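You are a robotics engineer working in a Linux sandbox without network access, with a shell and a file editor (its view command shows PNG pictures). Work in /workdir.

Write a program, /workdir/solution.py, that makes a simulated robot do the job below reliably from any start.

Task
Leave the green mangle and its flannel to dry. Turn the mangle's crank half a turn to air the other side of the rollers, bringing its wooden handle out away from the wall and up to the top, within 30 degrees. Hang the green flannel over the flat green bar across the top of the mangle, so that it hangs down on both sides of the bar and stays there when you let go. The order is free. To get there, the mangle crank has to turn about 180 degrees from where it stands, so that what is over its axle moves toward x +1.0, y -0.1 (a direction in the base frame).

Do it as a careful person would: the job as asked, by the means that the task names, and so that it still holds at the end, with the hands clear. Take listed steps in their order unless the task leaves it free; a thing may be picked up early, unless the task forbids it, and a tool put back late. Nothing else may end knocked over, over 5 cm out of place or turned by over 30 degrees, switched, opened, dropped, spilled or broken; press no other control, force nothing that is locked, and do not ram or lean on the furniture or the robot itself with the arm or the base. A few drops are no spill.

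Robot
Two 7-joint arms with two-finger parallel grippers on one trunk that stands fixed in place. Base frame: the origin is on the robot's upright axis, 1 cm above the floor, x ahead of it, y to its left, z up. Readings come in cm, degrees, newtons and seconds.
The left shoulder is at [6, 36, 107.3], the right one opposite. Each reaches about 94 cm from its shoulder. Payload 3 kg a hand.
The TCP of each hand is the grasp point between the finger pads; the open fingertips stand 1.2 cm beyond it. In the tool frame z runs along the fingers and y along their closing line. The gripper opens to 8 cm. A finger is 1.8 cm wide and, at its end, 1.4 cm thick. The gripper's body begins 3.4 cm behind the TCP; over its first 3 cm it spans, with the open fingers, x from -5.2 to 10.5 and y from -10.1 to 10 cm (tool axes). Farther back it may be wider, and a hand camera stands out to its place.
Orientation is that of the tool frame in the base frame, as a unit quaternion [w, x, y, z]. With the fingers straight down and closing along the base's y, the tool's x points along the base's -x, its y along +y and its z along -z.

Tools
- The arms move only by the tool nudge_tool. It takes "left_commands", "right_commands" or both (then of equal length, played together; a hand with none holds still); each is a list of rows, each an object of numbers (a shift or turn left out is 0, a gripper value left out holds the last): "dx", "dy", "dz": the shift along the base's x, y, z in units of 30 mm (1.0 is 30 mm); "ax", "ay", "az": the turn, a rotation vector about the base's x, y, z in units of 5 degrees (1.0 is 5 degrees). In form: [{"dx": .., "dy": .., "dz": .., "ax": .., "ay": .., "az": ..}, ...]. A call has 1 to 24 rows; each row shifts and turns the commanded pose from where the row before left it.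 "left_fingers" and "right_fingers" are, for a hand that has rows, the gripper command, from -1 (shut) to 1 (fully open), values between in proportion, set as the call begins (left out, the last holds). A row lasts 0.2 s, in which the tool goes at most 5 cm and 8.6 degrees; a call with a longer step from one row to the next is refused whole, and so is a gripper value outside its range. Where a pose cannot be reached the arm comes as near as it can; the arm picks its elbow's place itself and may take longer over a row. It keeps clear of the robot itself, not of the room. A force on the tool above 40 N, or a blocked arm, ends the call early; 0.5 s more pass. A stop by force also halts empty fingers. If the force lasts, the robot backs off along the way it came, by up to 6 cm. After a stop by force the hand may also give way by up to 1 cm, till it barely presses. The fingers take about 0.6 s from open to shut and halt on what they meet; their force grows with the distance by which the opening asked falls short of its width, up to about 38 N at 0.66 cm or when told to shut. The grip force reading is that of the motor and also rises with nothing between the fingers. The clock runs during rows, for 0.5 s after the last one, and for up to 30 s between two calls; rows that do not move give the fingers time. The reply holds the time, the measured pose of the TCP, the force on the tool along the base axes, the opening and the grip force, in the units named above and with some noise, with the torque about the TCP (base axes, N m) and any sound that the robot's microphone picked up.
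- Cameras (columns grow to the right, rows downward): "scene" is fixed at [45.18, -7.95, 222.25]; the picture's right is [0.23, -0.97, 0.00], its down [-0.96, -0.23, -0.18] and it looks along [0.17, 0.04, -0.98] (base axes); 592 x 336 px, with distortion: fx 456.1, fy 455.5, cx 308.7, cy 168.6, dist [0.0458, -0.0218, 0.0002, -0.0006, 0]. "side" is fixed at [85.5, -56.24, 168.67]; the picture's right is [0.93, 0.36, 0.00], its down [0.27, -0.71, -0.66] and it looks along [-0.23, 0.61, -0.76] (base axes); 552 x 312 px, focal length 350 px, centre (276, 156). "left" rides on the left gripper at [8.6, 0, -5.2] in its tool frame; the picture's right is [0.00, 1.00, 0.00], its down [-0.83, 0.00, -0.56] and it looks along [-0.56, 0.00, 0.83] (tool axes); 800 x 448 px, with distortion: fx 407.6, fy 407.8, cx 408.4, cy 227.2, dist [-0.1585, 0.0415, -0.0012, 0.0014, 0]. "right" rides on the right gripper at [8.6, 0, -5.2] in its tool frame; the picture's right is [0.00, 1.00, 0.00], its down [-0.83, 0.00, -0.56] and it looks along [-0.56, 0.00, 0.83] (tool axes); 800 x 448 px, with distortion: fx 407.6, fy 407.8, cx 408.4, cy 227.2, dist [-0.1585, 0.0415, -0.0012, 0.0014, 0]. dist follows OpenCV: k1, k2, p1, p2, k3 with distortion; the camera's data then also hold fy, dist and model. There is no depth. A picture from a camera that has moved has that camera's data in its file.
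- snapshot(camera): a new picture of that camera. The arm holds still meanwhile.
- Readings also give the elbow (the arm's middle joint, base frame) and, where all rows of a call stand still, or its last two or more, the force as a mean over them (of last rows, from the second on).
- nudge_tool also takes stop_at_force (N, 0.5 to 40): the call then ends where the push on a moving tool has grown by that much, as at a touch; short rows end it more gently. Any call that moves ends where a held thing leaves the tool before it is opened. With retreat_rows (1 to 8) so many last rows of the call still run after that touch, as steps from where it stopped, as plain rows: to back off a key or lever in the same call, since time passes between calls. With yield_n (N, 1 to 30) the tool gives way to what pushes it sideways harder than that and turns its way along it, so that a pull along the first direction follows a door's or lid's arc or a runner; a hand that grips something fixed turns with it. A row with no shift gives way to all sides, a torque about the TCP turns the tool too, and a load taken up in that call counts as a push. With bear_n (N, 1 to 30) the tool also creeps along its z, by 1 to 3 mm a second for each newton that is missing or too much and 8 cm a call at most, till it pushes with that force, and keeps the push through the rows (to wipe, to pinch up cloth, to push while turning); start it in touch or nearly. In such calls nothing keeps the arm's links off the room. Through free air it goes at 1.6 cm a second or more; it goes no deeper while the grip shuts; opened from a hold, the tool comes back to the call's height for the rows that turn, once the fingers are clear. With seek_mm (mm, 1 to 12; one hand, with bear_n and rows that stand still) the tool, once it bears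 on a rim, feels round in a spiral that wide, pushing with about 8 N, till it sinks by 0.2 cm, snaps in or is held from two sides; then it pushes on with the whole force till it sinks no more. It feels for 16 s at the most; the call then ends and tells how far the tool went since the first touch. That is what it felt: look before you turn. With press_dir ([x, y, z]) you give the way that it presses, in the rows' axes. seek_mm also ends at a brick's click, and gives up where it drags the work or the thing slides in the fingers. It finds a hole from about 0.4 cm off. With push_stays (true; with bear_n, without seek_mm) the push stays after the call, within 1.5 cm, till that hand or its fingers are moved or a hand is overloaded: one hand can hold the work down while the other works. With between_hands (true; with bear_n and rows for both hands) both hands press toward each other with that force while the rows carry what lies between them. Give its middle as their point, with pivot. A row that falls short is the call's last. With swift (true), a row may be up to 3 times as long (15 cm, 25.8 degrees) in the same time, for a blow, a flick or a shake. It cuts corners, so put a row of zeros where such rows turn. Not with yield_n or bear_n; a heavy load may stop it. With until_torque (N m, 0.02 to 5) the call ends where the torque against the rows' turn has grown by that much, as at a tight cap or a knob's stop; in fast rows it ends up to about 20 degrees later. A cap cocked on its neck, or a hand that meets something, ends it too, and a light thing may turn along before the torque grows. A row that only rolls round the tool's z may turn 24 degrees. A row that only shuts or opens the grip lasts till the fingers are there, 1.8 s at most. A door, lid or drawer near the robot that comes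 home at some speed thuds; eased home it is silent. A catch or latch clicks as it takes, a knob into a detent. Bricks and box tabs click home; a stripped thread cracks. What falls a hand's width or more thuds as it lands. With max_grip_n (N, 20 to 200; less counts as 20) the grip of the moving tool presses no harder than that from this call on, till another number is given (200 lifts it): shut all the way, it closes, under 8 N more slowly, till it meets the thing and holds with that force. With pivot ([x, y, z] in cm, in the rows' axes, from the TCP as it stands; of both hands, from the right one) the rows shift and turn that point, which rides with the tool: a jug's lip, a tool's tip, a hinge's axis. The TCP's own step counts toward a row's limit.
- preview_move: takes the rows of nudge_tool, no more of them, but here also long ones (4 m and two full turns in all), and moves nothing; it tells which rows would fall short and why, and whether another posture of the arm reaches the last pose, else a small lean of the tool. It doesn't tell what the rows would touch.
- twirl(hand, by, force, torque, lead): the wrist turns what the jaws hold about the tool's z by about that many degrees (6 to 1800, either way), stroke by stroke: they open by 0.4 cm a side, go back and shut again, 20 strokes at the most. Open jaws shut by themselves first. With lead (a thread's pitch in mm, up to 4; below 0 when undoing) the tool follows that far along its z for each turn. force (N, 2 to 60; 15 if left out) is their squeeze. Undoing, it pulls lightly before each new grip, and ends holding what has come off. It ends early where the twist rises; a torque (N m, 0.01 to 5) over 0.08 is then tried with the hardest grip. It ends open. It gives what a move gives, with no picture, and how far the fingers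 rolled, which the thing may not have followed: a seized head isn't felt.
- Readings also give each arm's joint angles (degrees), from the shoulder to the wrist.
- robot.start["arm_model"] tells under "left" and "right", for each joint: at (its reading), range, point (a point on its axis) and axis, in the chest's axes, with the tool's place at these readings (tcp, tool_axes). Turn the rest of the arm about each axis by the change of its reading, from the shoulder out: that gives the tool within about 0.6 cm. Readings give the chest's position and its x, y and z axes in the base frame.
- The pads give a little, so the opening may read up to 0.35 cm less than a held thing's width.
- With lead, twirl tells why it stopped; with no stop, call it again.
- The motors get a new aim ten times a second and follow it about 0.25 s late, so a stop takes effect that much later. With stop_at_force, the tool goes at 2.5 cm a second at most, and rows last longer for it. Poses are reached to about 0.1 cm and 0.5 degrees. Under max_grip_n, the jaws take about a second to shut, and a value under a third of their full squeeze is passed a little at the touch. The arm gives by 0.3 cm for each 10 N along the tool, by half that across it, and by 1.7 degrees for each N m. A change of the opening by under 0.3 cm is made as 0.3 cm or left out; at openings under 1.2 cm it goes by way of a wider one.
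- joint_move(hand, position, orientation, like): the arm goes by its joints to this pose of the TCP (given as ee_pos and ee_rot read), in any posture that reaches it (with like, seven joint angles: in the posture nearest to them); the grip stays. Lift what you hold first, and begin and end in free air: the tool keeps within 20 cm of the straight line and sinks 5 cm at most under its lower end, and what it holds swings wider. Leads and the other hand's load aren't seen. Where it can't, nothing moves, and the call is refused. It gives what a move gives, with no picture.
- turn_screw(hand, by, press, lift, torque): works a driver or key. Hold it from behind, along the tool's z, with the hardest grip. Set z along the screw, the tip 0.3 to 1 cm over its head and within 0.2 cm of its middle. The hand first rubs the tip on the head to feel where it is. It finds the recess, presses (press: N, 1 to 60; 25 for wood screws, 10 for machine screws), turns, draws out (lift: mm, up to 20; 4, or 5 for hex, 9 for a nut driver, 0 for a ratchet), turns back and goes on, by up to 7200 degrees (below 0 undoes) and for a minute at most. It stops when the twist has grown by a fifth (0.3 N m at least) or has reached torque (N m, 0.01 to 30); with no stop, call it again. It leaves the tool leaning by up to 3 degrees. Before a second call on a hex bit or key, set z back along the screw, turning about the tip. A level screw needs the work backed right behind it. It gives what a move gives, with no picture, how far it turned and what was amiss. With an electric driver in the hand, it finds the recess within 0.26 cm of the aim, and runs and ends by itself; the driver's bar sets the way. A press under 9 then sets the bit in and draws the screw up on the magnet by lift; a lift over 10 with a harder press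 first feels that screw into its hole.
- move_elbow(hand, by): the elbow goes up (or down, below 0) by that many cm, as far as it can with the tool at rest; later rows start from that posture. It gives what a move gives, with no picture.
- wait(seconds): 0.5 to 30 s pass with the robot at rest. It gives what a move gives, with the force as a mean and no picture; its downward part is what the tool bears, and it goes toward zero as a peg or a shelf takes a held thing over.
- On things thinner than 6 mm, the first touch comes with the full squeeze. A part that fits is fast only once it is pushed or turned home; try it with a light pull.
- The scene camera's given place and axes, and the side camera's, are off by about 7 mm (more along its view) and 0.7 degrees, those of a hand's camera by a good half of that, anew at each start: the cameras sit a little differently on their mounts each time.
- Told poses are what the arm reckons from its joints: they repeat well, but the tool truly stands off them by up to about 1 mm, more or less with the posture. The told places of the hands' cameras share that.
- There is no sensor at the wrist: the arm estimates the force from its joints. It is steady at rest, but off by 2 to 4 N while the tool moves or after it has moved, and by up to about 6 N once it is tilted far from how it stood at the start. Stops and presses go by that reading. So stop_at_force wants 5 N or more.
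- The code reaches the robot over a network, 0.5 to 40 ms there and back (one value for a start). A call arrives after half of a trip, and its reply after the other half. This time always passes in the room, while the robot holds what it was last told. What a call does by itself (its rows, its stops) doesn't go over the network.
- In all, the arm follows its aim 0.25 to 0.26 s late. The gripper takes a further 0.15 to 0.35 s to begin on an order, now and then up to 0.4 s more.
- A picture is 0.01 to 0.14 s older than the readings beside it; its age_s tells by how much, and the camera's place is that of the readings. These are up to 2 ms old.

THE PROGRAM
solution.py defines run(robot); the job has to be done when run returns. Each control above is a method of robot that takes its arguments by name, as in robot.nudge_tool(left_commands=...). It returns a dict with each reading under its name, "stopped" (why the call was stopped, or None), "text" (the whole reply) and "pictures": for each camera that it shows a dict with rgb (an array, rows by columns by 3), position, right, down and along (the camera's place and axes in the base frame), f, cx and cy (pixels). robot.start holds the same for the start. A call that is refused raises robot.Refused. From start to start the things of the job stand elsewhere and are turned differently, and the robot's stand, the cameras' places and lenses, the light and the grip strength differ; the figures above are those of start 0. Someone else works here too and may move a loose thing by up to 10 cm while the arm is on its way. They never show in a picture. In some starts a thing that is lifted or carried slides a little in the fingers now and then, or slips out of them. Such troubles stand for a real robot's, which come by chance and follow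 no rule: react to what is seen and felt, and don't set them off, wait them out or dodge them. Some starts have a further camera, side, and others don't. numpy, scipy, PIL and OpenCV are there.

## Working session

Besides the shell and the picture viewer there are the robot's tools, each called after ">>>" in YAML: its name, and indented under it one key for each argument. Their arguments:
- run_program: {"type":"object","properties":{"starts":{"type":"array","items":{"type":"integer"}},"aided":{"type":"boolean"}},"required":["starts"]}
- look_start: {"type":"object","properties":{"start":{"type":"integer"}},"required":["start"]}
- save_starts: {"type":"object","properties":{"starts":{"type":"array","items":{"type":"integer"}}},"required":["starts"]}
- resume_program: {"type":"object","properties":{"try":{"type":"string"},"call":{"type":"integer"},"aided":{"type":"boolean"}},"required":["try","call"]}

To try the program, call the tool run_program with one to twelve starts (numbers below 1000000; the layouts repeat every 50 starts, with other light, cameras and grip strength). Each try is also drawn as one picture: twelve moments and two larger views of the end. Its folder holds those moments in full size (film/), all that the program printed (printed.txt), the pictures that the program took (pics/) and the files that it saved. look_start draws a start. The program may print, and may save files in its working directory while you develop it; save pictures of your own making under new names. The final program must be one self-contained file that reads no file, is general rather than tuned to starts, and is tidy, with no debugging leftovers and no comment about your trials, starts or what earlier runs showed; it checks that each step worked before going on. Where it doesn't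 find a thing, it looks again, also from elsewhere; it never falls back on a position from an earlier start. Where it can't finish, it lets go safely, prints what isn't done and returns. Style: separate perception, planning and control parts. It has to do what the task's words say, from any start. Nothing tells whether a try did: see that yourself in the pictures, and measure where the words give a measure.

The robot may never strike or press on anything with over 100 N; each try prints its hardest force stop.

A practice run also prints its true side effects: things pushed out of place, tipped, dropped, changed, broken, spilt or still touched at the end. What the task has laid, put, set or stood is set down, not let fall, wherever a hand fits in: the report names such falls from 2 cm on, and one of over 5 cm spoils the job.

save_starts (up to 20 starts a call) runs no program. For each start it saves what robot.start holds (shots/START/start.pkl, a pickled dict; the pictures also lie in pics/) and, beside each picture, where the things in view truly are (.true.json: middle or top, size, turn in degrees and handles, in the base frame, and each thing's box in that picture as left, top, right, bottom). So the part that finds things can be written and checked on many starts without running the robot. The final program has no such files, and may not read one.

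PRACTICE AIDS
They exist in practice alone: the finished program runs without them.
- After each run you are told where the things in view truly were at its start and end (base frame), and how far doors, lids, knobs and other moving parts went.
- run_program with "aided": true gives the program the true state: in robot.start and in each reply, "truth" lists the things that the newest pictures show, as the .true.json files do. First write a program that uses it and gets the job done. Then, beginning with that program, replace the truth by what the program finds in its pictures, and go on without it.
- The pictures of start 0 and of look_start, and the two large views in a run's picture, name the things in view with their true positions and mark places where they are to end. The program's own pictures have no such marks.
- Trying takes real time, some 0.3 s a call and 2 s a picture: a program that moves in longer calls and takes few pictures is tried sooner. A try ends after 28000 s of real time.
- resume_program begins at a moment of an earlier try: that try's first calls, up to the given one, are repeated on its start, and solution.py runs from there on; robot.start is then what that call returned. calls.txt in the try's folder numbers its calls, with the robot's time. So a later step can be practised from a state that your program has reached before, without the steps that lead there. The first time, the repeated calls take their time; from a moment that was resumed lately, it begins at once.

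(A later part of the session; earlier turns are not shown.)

```bash
cd /workdir; sed -n 451,889p solution.py
```

```text
def rows_along(pose, way, step):
    """Shifts and turns, one pair a row, that lead from a pose through the way's poses."""
    for goal in way:
        shift = goal.place - pose.place
        twist = Rotation.from_matrix(goal.axes @ pose.axes.T).as_rotvec(degrees=True)
        count = int(max(np.linalg.norm(shift) / step, np.linalg.norm(twist) / 8.0)) + 1
        yield from [(shift / count, twist / count)] * count
        pose = goal


FRONT_VIEW = hand_pose((-12, 0, 26), 0, 10)
HOLDING_UP = hand_pose((-12, 0, 28), 0, 5)
HELD_VIEW = hand_pose((-20, -32, 28), 90, 50, 38, -17)
SIDE_VIEW = hand_pose((-13, -28, 31), 90, 10, skew=-23)

# A hand goes from upright to level by a skewed pose, so that it never lines up with its forearm.
LEFT_LEVELLING = [hand_pose((-19, 3, 27), -90, 48, skew=25), hand_pose((-21, 1, 23), -90, 70, 8)]
RIGHT_LEVELLING = [hand_pose((-20, -33, 24), 90, 46, skew=25), hand_pose((-20, -32, 17), 90, 65)]

HandleGrip = namedtuple("HandleGrip", "y roll tilt skew")
Stance = namedtuple("Stance", "crank_side way_to_crank handle_grip right_standby "
                              "top_view side_view rear_view")
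FACING = Stance(crank_side="right",
                way_to_crank=[SIDE_VIEW] + RIGHT_LEVELLING,
                handle_grip=HandleGrip(-31.0, 90, 73, 0),
                right_standby=SIDE_VIEW,
                top_view=hand_pose((-15, 2, 31), -90, 20, skew=15),
                side_view=SIDE_VIEW,
                rear_view=hand_pose((3.5, -32, 29), 90, 68, 63))
SIDEWAYS = Stance(crank_side="left",
                  way_to_crank=[hand_pose((-8, -15, 31), -90, 10, skew=35),
                                hand_pose((-12, -40, 24), -90, 28, skew=55)],
                  handle_grip=HandleGrip(-31.8, -90, 45, 55),
                  right_standby=hand_pose((-55, -52, 38), 30, 0),
                  top_view=hand_pose((-12, 0, 31), -90, 0, skew=22),
                  side_view=hand_pose((-18, -32, 27), 90, 50, 38),
                  rear_view=hand_pose((-9, -30, 29), 90, 62, 25))


def stance_for(right_shoulder):
    """The right hand turns the crank if it reaches all of the handle's arc, else the left one."""
    farthest = handle_place(0, FACING.handle_grip.y)
    return FACING if np.linalg.norm(farthest - right_shoulder) < ARM_REACH else SIDEWAYS


def crank_strokes(angle, grip):
    """Arcs that take the handle to the top; it doesn't spin, so the hand turns along with it."""
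    ends = np.linspace(angle, 180, int(np.ceil(abs(180 - angle) / 47)) + 1)
    return [[hand_pose(handle_place(now, grip.y), grip.roll, grip.tilt - now + min(first, last),
                       skew=grip.skew) for now in np.linspace(first, last, 10)]
            for first, last in zip(ends, ends[1:])]


def scooping_ways(drape, shoulder):
    """Ways to take the hem that hangs over the board's edge and to draw it over the bar.

    The lower finger goes in under the hem and raises it along the hem's own arc.  The hand is
    skewed as far as its wrist needs to keep off the shoulder.  None if the hem can't be had so.
    """
    hem_x, hem_y, hem_z = drape.points[0].mean(0)
    spread = drape.length > CLOTH_LENGTH - 3 and abs(drape.width - CLOTH_WIDTH) < 2
    hands = {skew: hand_pose((hem_x, hem_y, hem_z), -90, 90, drape.yaw, skew)
             for skew in range(0, 50, 5)}
    skews = [skew for skew, hand in hands.items()
             if np.linalg.norm((drawn_back(hand, WRIST_TO_TCP).place - shoulder)[:2]) > 27]
    if not (drape.ledge is BOARD and spread and skews and abs(drape.yaw) < 20 and -2 < hem_z < 1.2):
        return None
    inner_x = min(hem_x + 1.1, BOARD_FRONT - 1.5)
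    taking = ((hem_x - 5.0, hem_z + 1.6), (inner_x, hem_z + 1.6), (inner_x - 0.2, hem_z + 2.8),
              (drape.x - CLOTH_LENGTH / 2 + 1.0, BOARD_TOP + 2.7))
    drawing = (((-20.5, hem_y, 13.5), 85), ((-13, 0, 22), 65), ((-7, 0, 26), 45),
               ((1, 0, 24.5), 38), ((7, 0, 19.6), 34))
    return ([hand_pose((x, hem_y, z), -90, 90, drape.yaw, skews[0]) for x, z in taking],
            [hand_pose(place, -90, tilt, 0, skews[0]) for place, tilt in drawing])


def pinching_pose(cloth, depth, shoulder):
    """A pinch across that end of the flannel on the board which lies farthest from its middle.

    An end is the outermost depth cm of the cloth's points; the one away from the board's edge is
    favoured.  The hand keeps off the rollers and off its own shoulder.
    """
    def pinch_toward(heading):
        outward, across = turn(Z, heading).T[:2]
        spot = cloth[cloth @ outward > np.max(cloth @ outward) - depth].mean(0)
        body = HAND_BACK * outward[0] + HAND_SIDE * abs(outward[1])
        spot[:2] = np.clip(spot[:2], (BOARD_FRONT + 1.5 + 3 * abs(across[0]), 4 - BOARD_SIDE),
                           (BOARD_BACK - 0.8 - body, BOARD_SIDE - 4))
        off_cloth = KDTree(cloth).query([spot - 2 * across, spot, spot + 2 * across])[0].sum()
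        cramp = max(29 - np.linalg.norm((spot - shoulder)[:2]), 0)
        merit = (spot - cloth.mean(0) + 2 * X) @ outward - off_cloth - 2 * cramp
        return merit, hand_pose((*spot[:2], BOARD_TOP), heading, 0)

    return max(map(pinch_toward, range(-90, 91, 15)), key=lambda pinch: pinch[0])[1]


def draping_way(cloth):
    """Lays the pinched flannel across the bar; the cloth's points count from the fingers.

    The farther its middle trails behind and below them, the farther they go.  None if it hangs
    from them too short to reach down on both sides.
    """
    if np.quantile(np.linalg.norm(cloth, axis=1), 0.99) < LENGTH_TO_HANG - 1:
        return None
    end = min(2.0 - 0.38 * cloth.mean(0) @ (X + Z), 6.6)
    return [hand_pose((x, 0, z), 0, tilt)
            for x, z, tilt in ((-3, 25, 22), (end - 4, 23, 25), (end, 20, 28))]


def laying_way():
    """Lays what hangs from the hand out along the board."""
    return [hand_pose((-15.5, y, z), roll, 0)
            for y, z, roll in ((0, 28, 0), (-5, 26, 90), (-6, 16, 90), (1, 8, 90), (10, 6, 90))]


def evening_slide(drape):
    """How far the flannel should go over the bar, without ever leaving the front side short."""
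    in_front = drape.length / 2 - drape.x
    return np.clip(min(-drape.x, in_front - 9.5), -3.5, 3.5)


def evening_way(drape):
    """Where two fingertips come down on the bar, and where they slide the flannel to."""
    slide = evening_slide(drape)
    return [hand_pose((0.2 + x, drape.y, BAR_TOP), 0, 30) for x in (-slide / 2, slide / 2)]


def spans_bar(drape):
    """Whether the flannel lies across the bar at enough length to hang down on both sides."""
    return drape.ledge is BAR and abs(drape.yaw) < 40 and drape.length > LENGTH_TO_HANG


def way_clear(pose):
    """Takes the left hand up from the board or the bar."""
    if pose.axes[2, 2] > -0.55:
        clear = drawn_back(pose, 4)
        return [clear, shifted(clear, max(14 - clear.place[2], 0) * Z), *LEFT_LEVELLING[::-1]]
    return [shifted(pose, (-2, 0, max(26 - pose.place[2], 0)))]

# ======================================================================================
# Control: one arm
# ======================================================================================

class Arm:
    """One arm, moved in the mangle's frame.  Its aim, the commanded pose, is in the base frame."""

    def __init__(self, robot, side, mangle):
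        self.robot, self.side, self.mangle = robot, side, mangle
        self.reply = robot.start
        self.aim = self._measured()

    @property
    def pose(self):
        (origin, frame), (place, axes) = self.mangle.frame, self._measured()
        return Pose((place - origin) @ frame, frame.T @ axes)

    @property
    def shoulder(self):
        start, (origin, frame) = self.robot.start, self.mangle.frame
        offset = np.dot(start["arm_model"][self.side]["point"][0], start["chest axes"])
        return (start["chest position"] + offset - origin) @ frame

    @property
    def opening(self):
        return self.reply[f"{self.side}_grip_width"]

    @property
    def holds_cloth(self):
        return 0.16 < self.opening < 1.8

    def look(self):
        return View(self.side, self.robot.snapshot(camera=self.side)["pictures"][self.side])

    def grip(self, opening, **options):
        self._nudge([{"dx": 0.0}], **{f"{self.side}_fingers": opening / 4 - 1}, **options)

    def follow(self, way, step=4.0, **options):
        """Goes through the poses, by at most step cm a row."""
        self._reach([self._in_base(pose) for pose in way], step, **options)

    def turn_aside(self, degrees):
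        """Draws in a little and turns its camera another way; this needs no mangle."""
        nearer = shifted(self.aim, -5 * X)
        self._reach([nearer, Pose(nearer.place, turn(Z, degrees) @ nearer.axes)], 2.0)

    def touch(self, pose):
        """Comes down on a pose from above until the fingertips bear on something."""
        self.follow([shifted(pose, (25 - pose.place[2]) * Z), shifted(pose, 6 * Z)], 3.0)
        self._play([self._in_base(shifted(pose, 0.5 * Z))], 1.0, stop_at_force=5)
        self.aim = self._measured()
        if not self.reply["stopped"]:
            raise Trouble("the fingertips met nothing")

    def slide(self, pose):
        """From a touch, wipes with a light push to above a pose."""
        level = (self.pose.place[2] - pose.place[2]) * Z
        self._play([self._in_base(shifted(pose, level))], 0.4, bear_n=4, press_dir=[0, 0, -1])
        self.aim = self._measured()

    def pinch(self):
        """From a touch, shuts the jaws under a light push."""
        self._nudge([{"dx": 0.0}] * 6, bear_n=5, press_dir=[0, 0, -1],
                    **{f"{self.side}_fingers": -1})
        self.aim = self._measured()

    def _measured(self):
        w, x, y, z = self.reply[f"{self.side}_ee_rot"]
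        return Pose(np.array(self.reply[f"{self.side}_ee_pos"], float),
                    Rotation.from_quat([x, y, z, w]).as_matrix())

    def _in_base(self, pose):
        origin, frame = self.mangle.frame
        return Pose(origin + frame @ pose.place, frame @ pose.axes)

    def _reach(self, way, step, **options):
        self._play(way, step, **options)
        self.aim = self._measured()
        if self.reply["stopped"]:
            raise Trouble(self.reply["stopped"])
        if np.linalg.norm(self.aim.place - way[-1].place) > 1.5:
            raise Trouble(f"the {self.side} hand fell short of its aim")
        if "out of reach" not in self.reply["text"]:
            self.aim = way[-1]

    def _play(self, way, step, **options):
        rows = [dict(zip(("dx", "dy", "dz", "ax", "ay", "az"), [*shift / 3, *twist / 5]))
                for shift, twist in rows_along(self.aim, way, step)]
        for first in range(0, len(rows), 24):
            self._nudge(rows[first:first + 24], **options)
            if self.reply["stopped"] or "out of reach" in self.reply["text"]:
                break

    def _nudge(self, rows, **options):
        try:
            self.reply = self.robot.nudge_tool(**{f"{self.side}_commands": rows}, **options)
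        except self.robot.Refused as refusal:
            raise Trouble(f"a move was refused: {refusal}") from refusal


# ======================================================================================
# Control: the steps of the job and their checks
# ======================================================================================

class Job:
    """The crank comes first, as the rollers would drag at the flannel once it hangs by them."""

    def __init__(self, robot):
        self.robot, self.mangle = robot, Mangle()
        self.left, self.right = (Arm(robot, side, self.mangle) for side in ("left", "right"))
        self.stance = None

    def find_mangle(self):
        views = [View(camera, picture) for camera, picture in self.robot.start["pictures"].items()]
        for degrees in (0, 35, -70):
            if degrees:
                self.left.turn_aside(degrees)
                self.right.turn_aside(degrees)
                scene = View("scene", self.robot.snapshot(camera="scene")["pictures"]["scene"])
                views = [scene, self.left.look(), self.right.look()]
            if self.mangle.find(views):
                self.stance = stance_for(self.right.shoulder)
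                self.left.follow([self.stance.top_view], 3.0)
                if self.mangle.refine(self.left.look()):
                    self.right.follow([self.stance.right_standby])
                    return
        raise Trouble("the mangle was not found")

    # ---- the crank

    def turn_crank(self):
        arm, way = getattr(self, self.stance.crank_side), self.stance.way_to_crank
        arm.follow(way)
        try:
            for tries_left in range(3, -1, -1):
                angle = self._see_crank(arm, way[-1])
                if abs(angle - 180) < (10 if tries_left else 25):
                    return
                if tries_left:
                    self._attempt(self._wind, arm, angle)
                    arm.grip(5.6)
                    arm.follow([drawn_back(arm.pose, 8), way[-1]])
            raise Trouble(f"the handle stands {abs(angle - 180):.0f} degrees from the top")
        finally:
            arm.follow(way[::-1])

    def _see_crank(self, arm, viewpoint):
        for shift in ((0, 0, 0), (-3, 1, -6), (-5, -3, 4)):
            arm.follow([shifted(viewpoint, shift)])
            view = arm.look()
            self.mangle.refine(view)
            angle = crank_angle(view, self.mangle.camera(view))
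            if angle is not None:
                return angle
        raise Trouble("the crank's handle was not found")

    def _wind(self, arm, angle):
        """Turns stroke by stroke; where the shutting jaws pull the hand, the arc is moved along."""
        strokes, offset = crank_strokes(angle, self.stance.handle_grip), np.zeros(3)
        arm.follow([drawn_back(strokes[0][0], 9)])
        for stroke in strokes:
            arm.grip(5.6 if stroke is strokes[0] else 4.6)
            arm.follow([shifted(stroke[0], offset)], 2.0)
            arm.grip(0, max_grip_n=30)
            if abs(arm.opening - 2 * HANDLE_RADIUS) > 0.5:
                raise Trouble("the jaws missed the handle")
            offset = arm.pose.place - stroke[0].place
            arm.follow([shifted(pose, offset) for pose in stroke])

    # ---- the flannel

    def hang_flannel(self):
        self.left.follow([self.stance.top_view], 3.0)
        self.right.follow([self.stance.side_view])
        self.mangle.refine(self.right.look())
        for tries_left in range(9, -1, -1):
            drape = self._see_flannel()
            if spans_bar(drape) and abs(evening_slide(drape)) < (1.5 if tries_left else 2.5):
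                return
            if tries_left:
                self._attempt(self._next_step(drape), drape)
                self._let_go()
        raise Trouble("it does not hang down on both sides of the bar")

    def _next_step(self, drape):
        if spans_bar(drape):
            return self._even_out
        if scooping_ways(drape, self.left.shoulder):
            return self._hang_by_hem
        return self._hang_by_pinch

    def _see_flannel(self):
        """Looks from above and from the side; unless it lies on the board, from elsewhere too."""
        silhouettes = [self._silhouette(self.left), self._silhouette(self.right)]
        drape = find_drape(silhouettes, (BOARD, BAR))
        if drape is None or drape.ledge is BAR:
            silhouettes += [self._glance(self.left, FRONT_VIEW),
                            self._glance(self.right, self.stance.rear_view)]
            drape = find_drape(silhouettes, (BOARD, BAR))
        if drape is None:
            raise Trouble("it is to be seen neither on the board nor on the bar")
        return drape

    def _hang_by_hem(self, drape):
        arm = self.left
        taking, _ = scooping_ways(drape, arm.shoulder)
        arm.grip(7.0)
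        arm.follow(LEFT_LEVELLING + [shifted(taking[0], 12 * Z), taking[0]])
        drape = find_drape([self._silhouette(arm), self._silhouette(self.right)], [BOARD])
        ways = drape and scooping_ways(drape, arm.shoulder)
        if not ways:
            raise Trouble("the flannel's hem no longer hangs over the board's edge")
        taking, drawing = ways
        arm.follow(taking, 1.5)
        arm.grip(0)
        self._carry(drawing)
        arm.grip(2.0)

    def _hang_by_pinch(self, drape):
        self._pinch_up(drape)
        self._carry([HOLDING_UP])
        way = draping_way(self._glance(self.right, HELD_VIEW).cast_on(Y, 0.0) - HOLDING_UP.place)
        if not way:
            raise Trouble("the flannel is bunched up and has to be laid out first")
        self._carry(way)
        self.left.grip(5.0)

    def _pinch_up(self, drape):
        arm = self.left
        if drape.ledge is BOARD:
            cloth = self._silhouette(arm).cast_on(Z, BOARD_TOP + 1)
            pinches = [pinching_pose(cloth, depth, arm.shoulder) for depth in (5, 8, 14)]
        else:
            pinches = [hand_pose((0, drape.y, BAR_TOP), 0, 25)]
        for pose in pinches:
            arm.grip(5.0)
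            arm.touch(pose)
            arm.pinch()
            self._attempt(arm.follow, [shifted(pose, (-1, 0, 10))], 1.8)
            if arm.holds_cloth:
                return

    def _even_out(self, drape):
        start, end = evening_way(drape)
        self.left.grip(np.clip(drape.width - 7, 2.0, 6.0))
        self.left.touch(start)
        self.left.slide(end)

    def _carry(self, way):
        if self.left.holds_cloth:
            self.left.follow(way, 1.8)
        if not self.left.holds_cloth:
            raise Trouble("the flannel is not between the fingers")

    def _let_go(self):
        """Lays down what the left hand still holds, and takes the hand clear."""
        arm = self.left
        if arm.holds_cloth:
            self._attempt(arm.follow, way_clear(arm.pose) + laying_way(), 2.0)
        if arm.opening < 1.8:
            arm.grip(4.0)
        arm.follow(way_clear(arm.pose) + [self.stance.top_view], 3.0)

    def _silhouette(self, arm):
        view = arm.look()
        return Silhouette(view, self.mangle.camera(view))

    def _glance(self, arm, viewpoint):
        """The flannel's silhouette from another place; the hand comes back afterwards."""
        home = arm.pose
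        self._attempt(arm.follow, [viewpoint])
        silhouette = self._silhouette(arm)
        arm.follow([home])
        return silhouette

    @staticmethod
    def _attempt(step, *arguments):
        """Runs a step whose outcome is looked at afterwards in any case."""
        try:
            step(*arguments)
        except Trouble as trouble:
            print(f"Looking again: {trouble}")


def run(robot):
    job = Job(robot)
    try:
        job.find_mangle()
    except Trouble as trouble:
        print(f"Neither the crank is turned nor the flannel hung: {trouble}.")
        return
    for step, thing, state in ((job.turn_crank, "crank's handle", "at the top"),
                               (job.hang_flannel, "flannel", "hung over the bar")):
        try:
            step()
            print(f"The {thing} is {state}.")
        except Trouble as trouble:
            print(f"The {thing} is not {state}: {trouble}.")
```

View /workdir/runs/032_start6102/film.png

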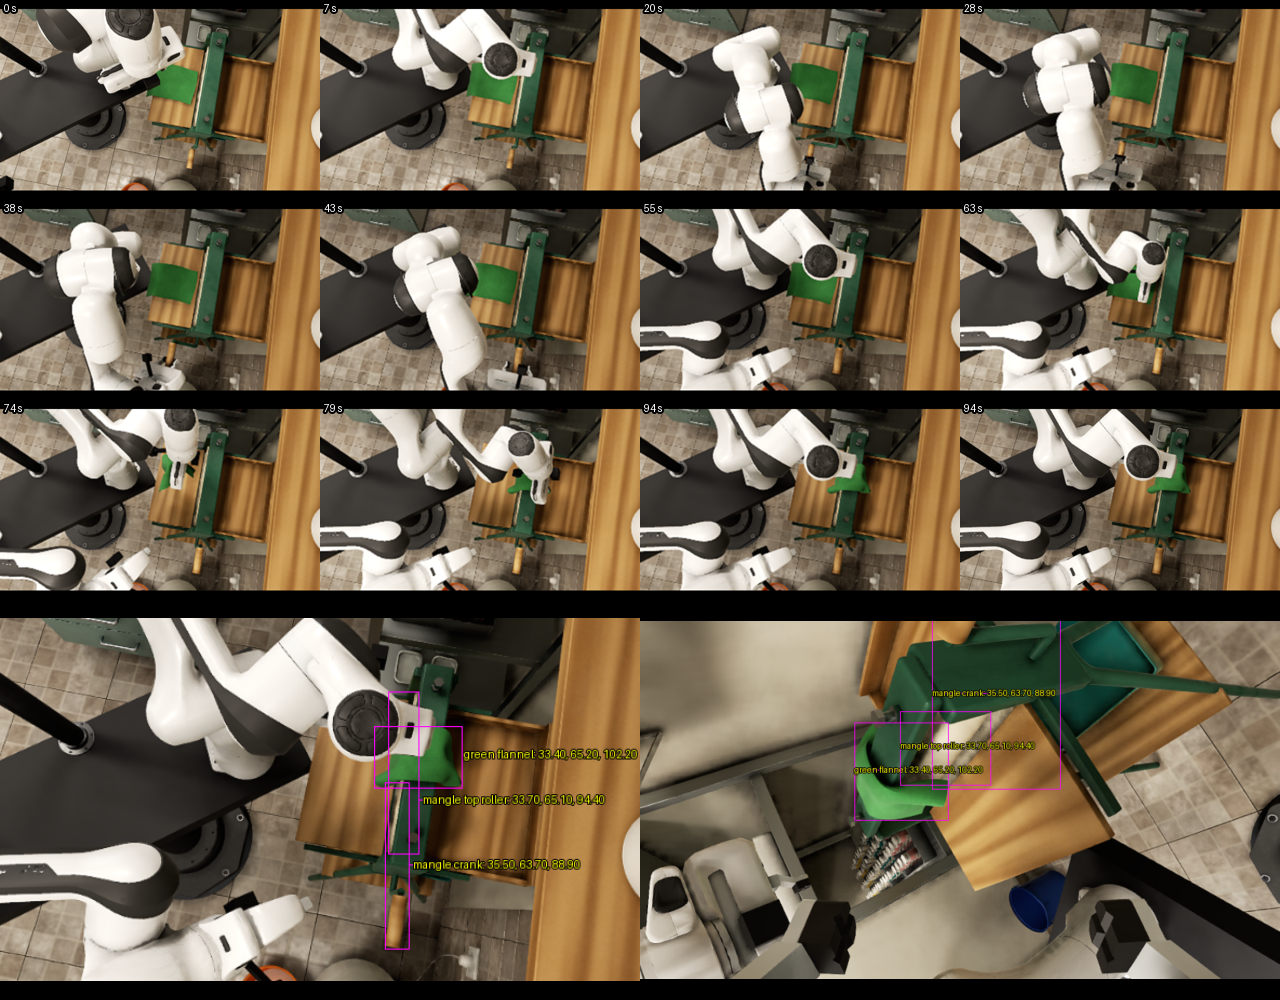

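View /workdir/runs/033_start42/film.png

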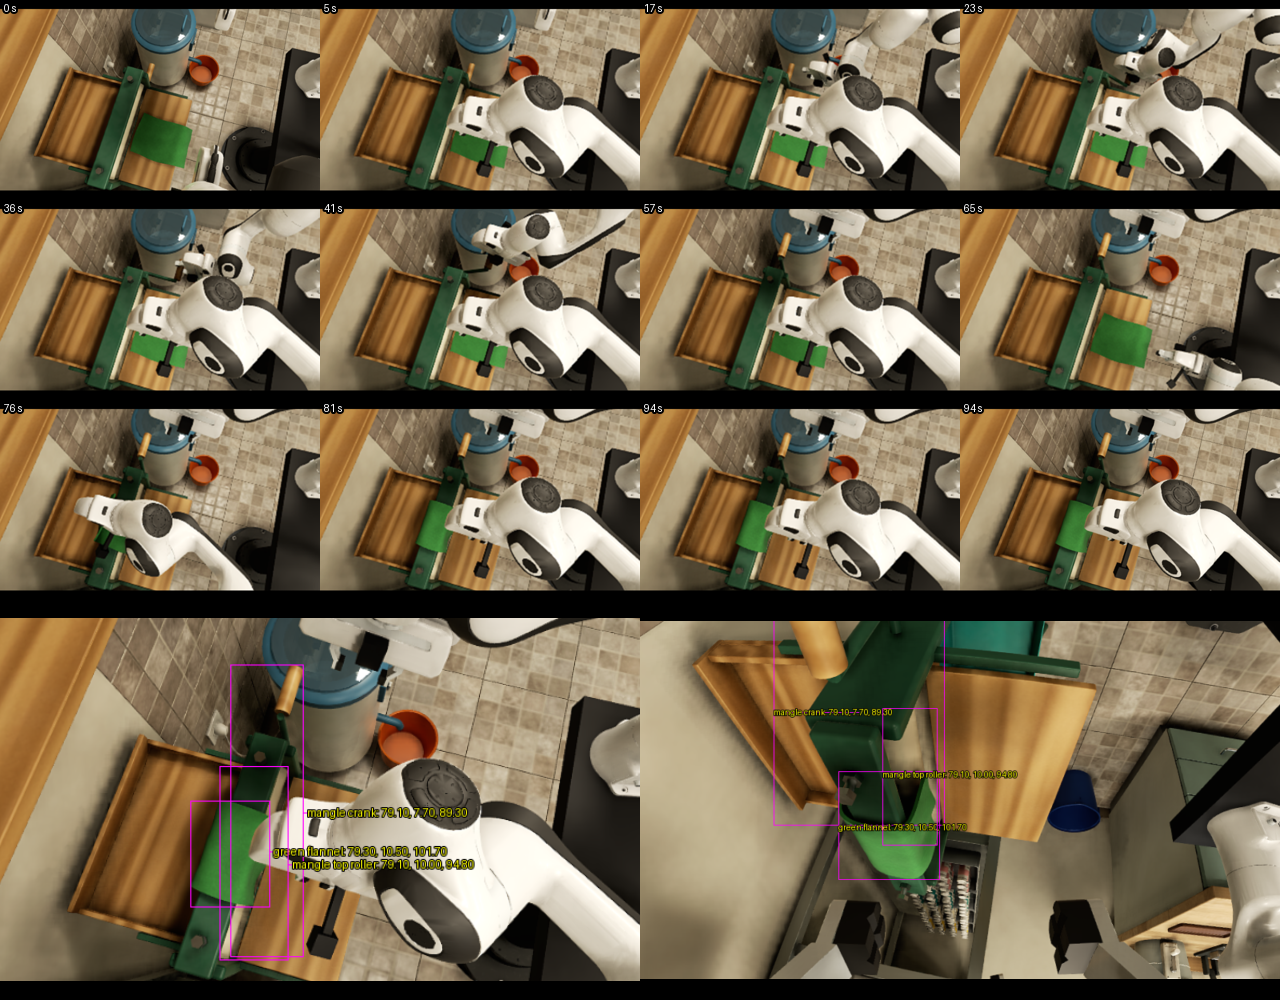

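```bash
cd /workdir; cat runs/03[23]_start*/printed.txt | sort | uniq -c; grep -nE "open\(|truth|pickle|imwrite|save|import os" solution.py; python -m py_compile solution.py && echo compiles
```

```text
     24 The crank's handle is at the top.
     24 The flannel is hung over the bar.
compiles
```

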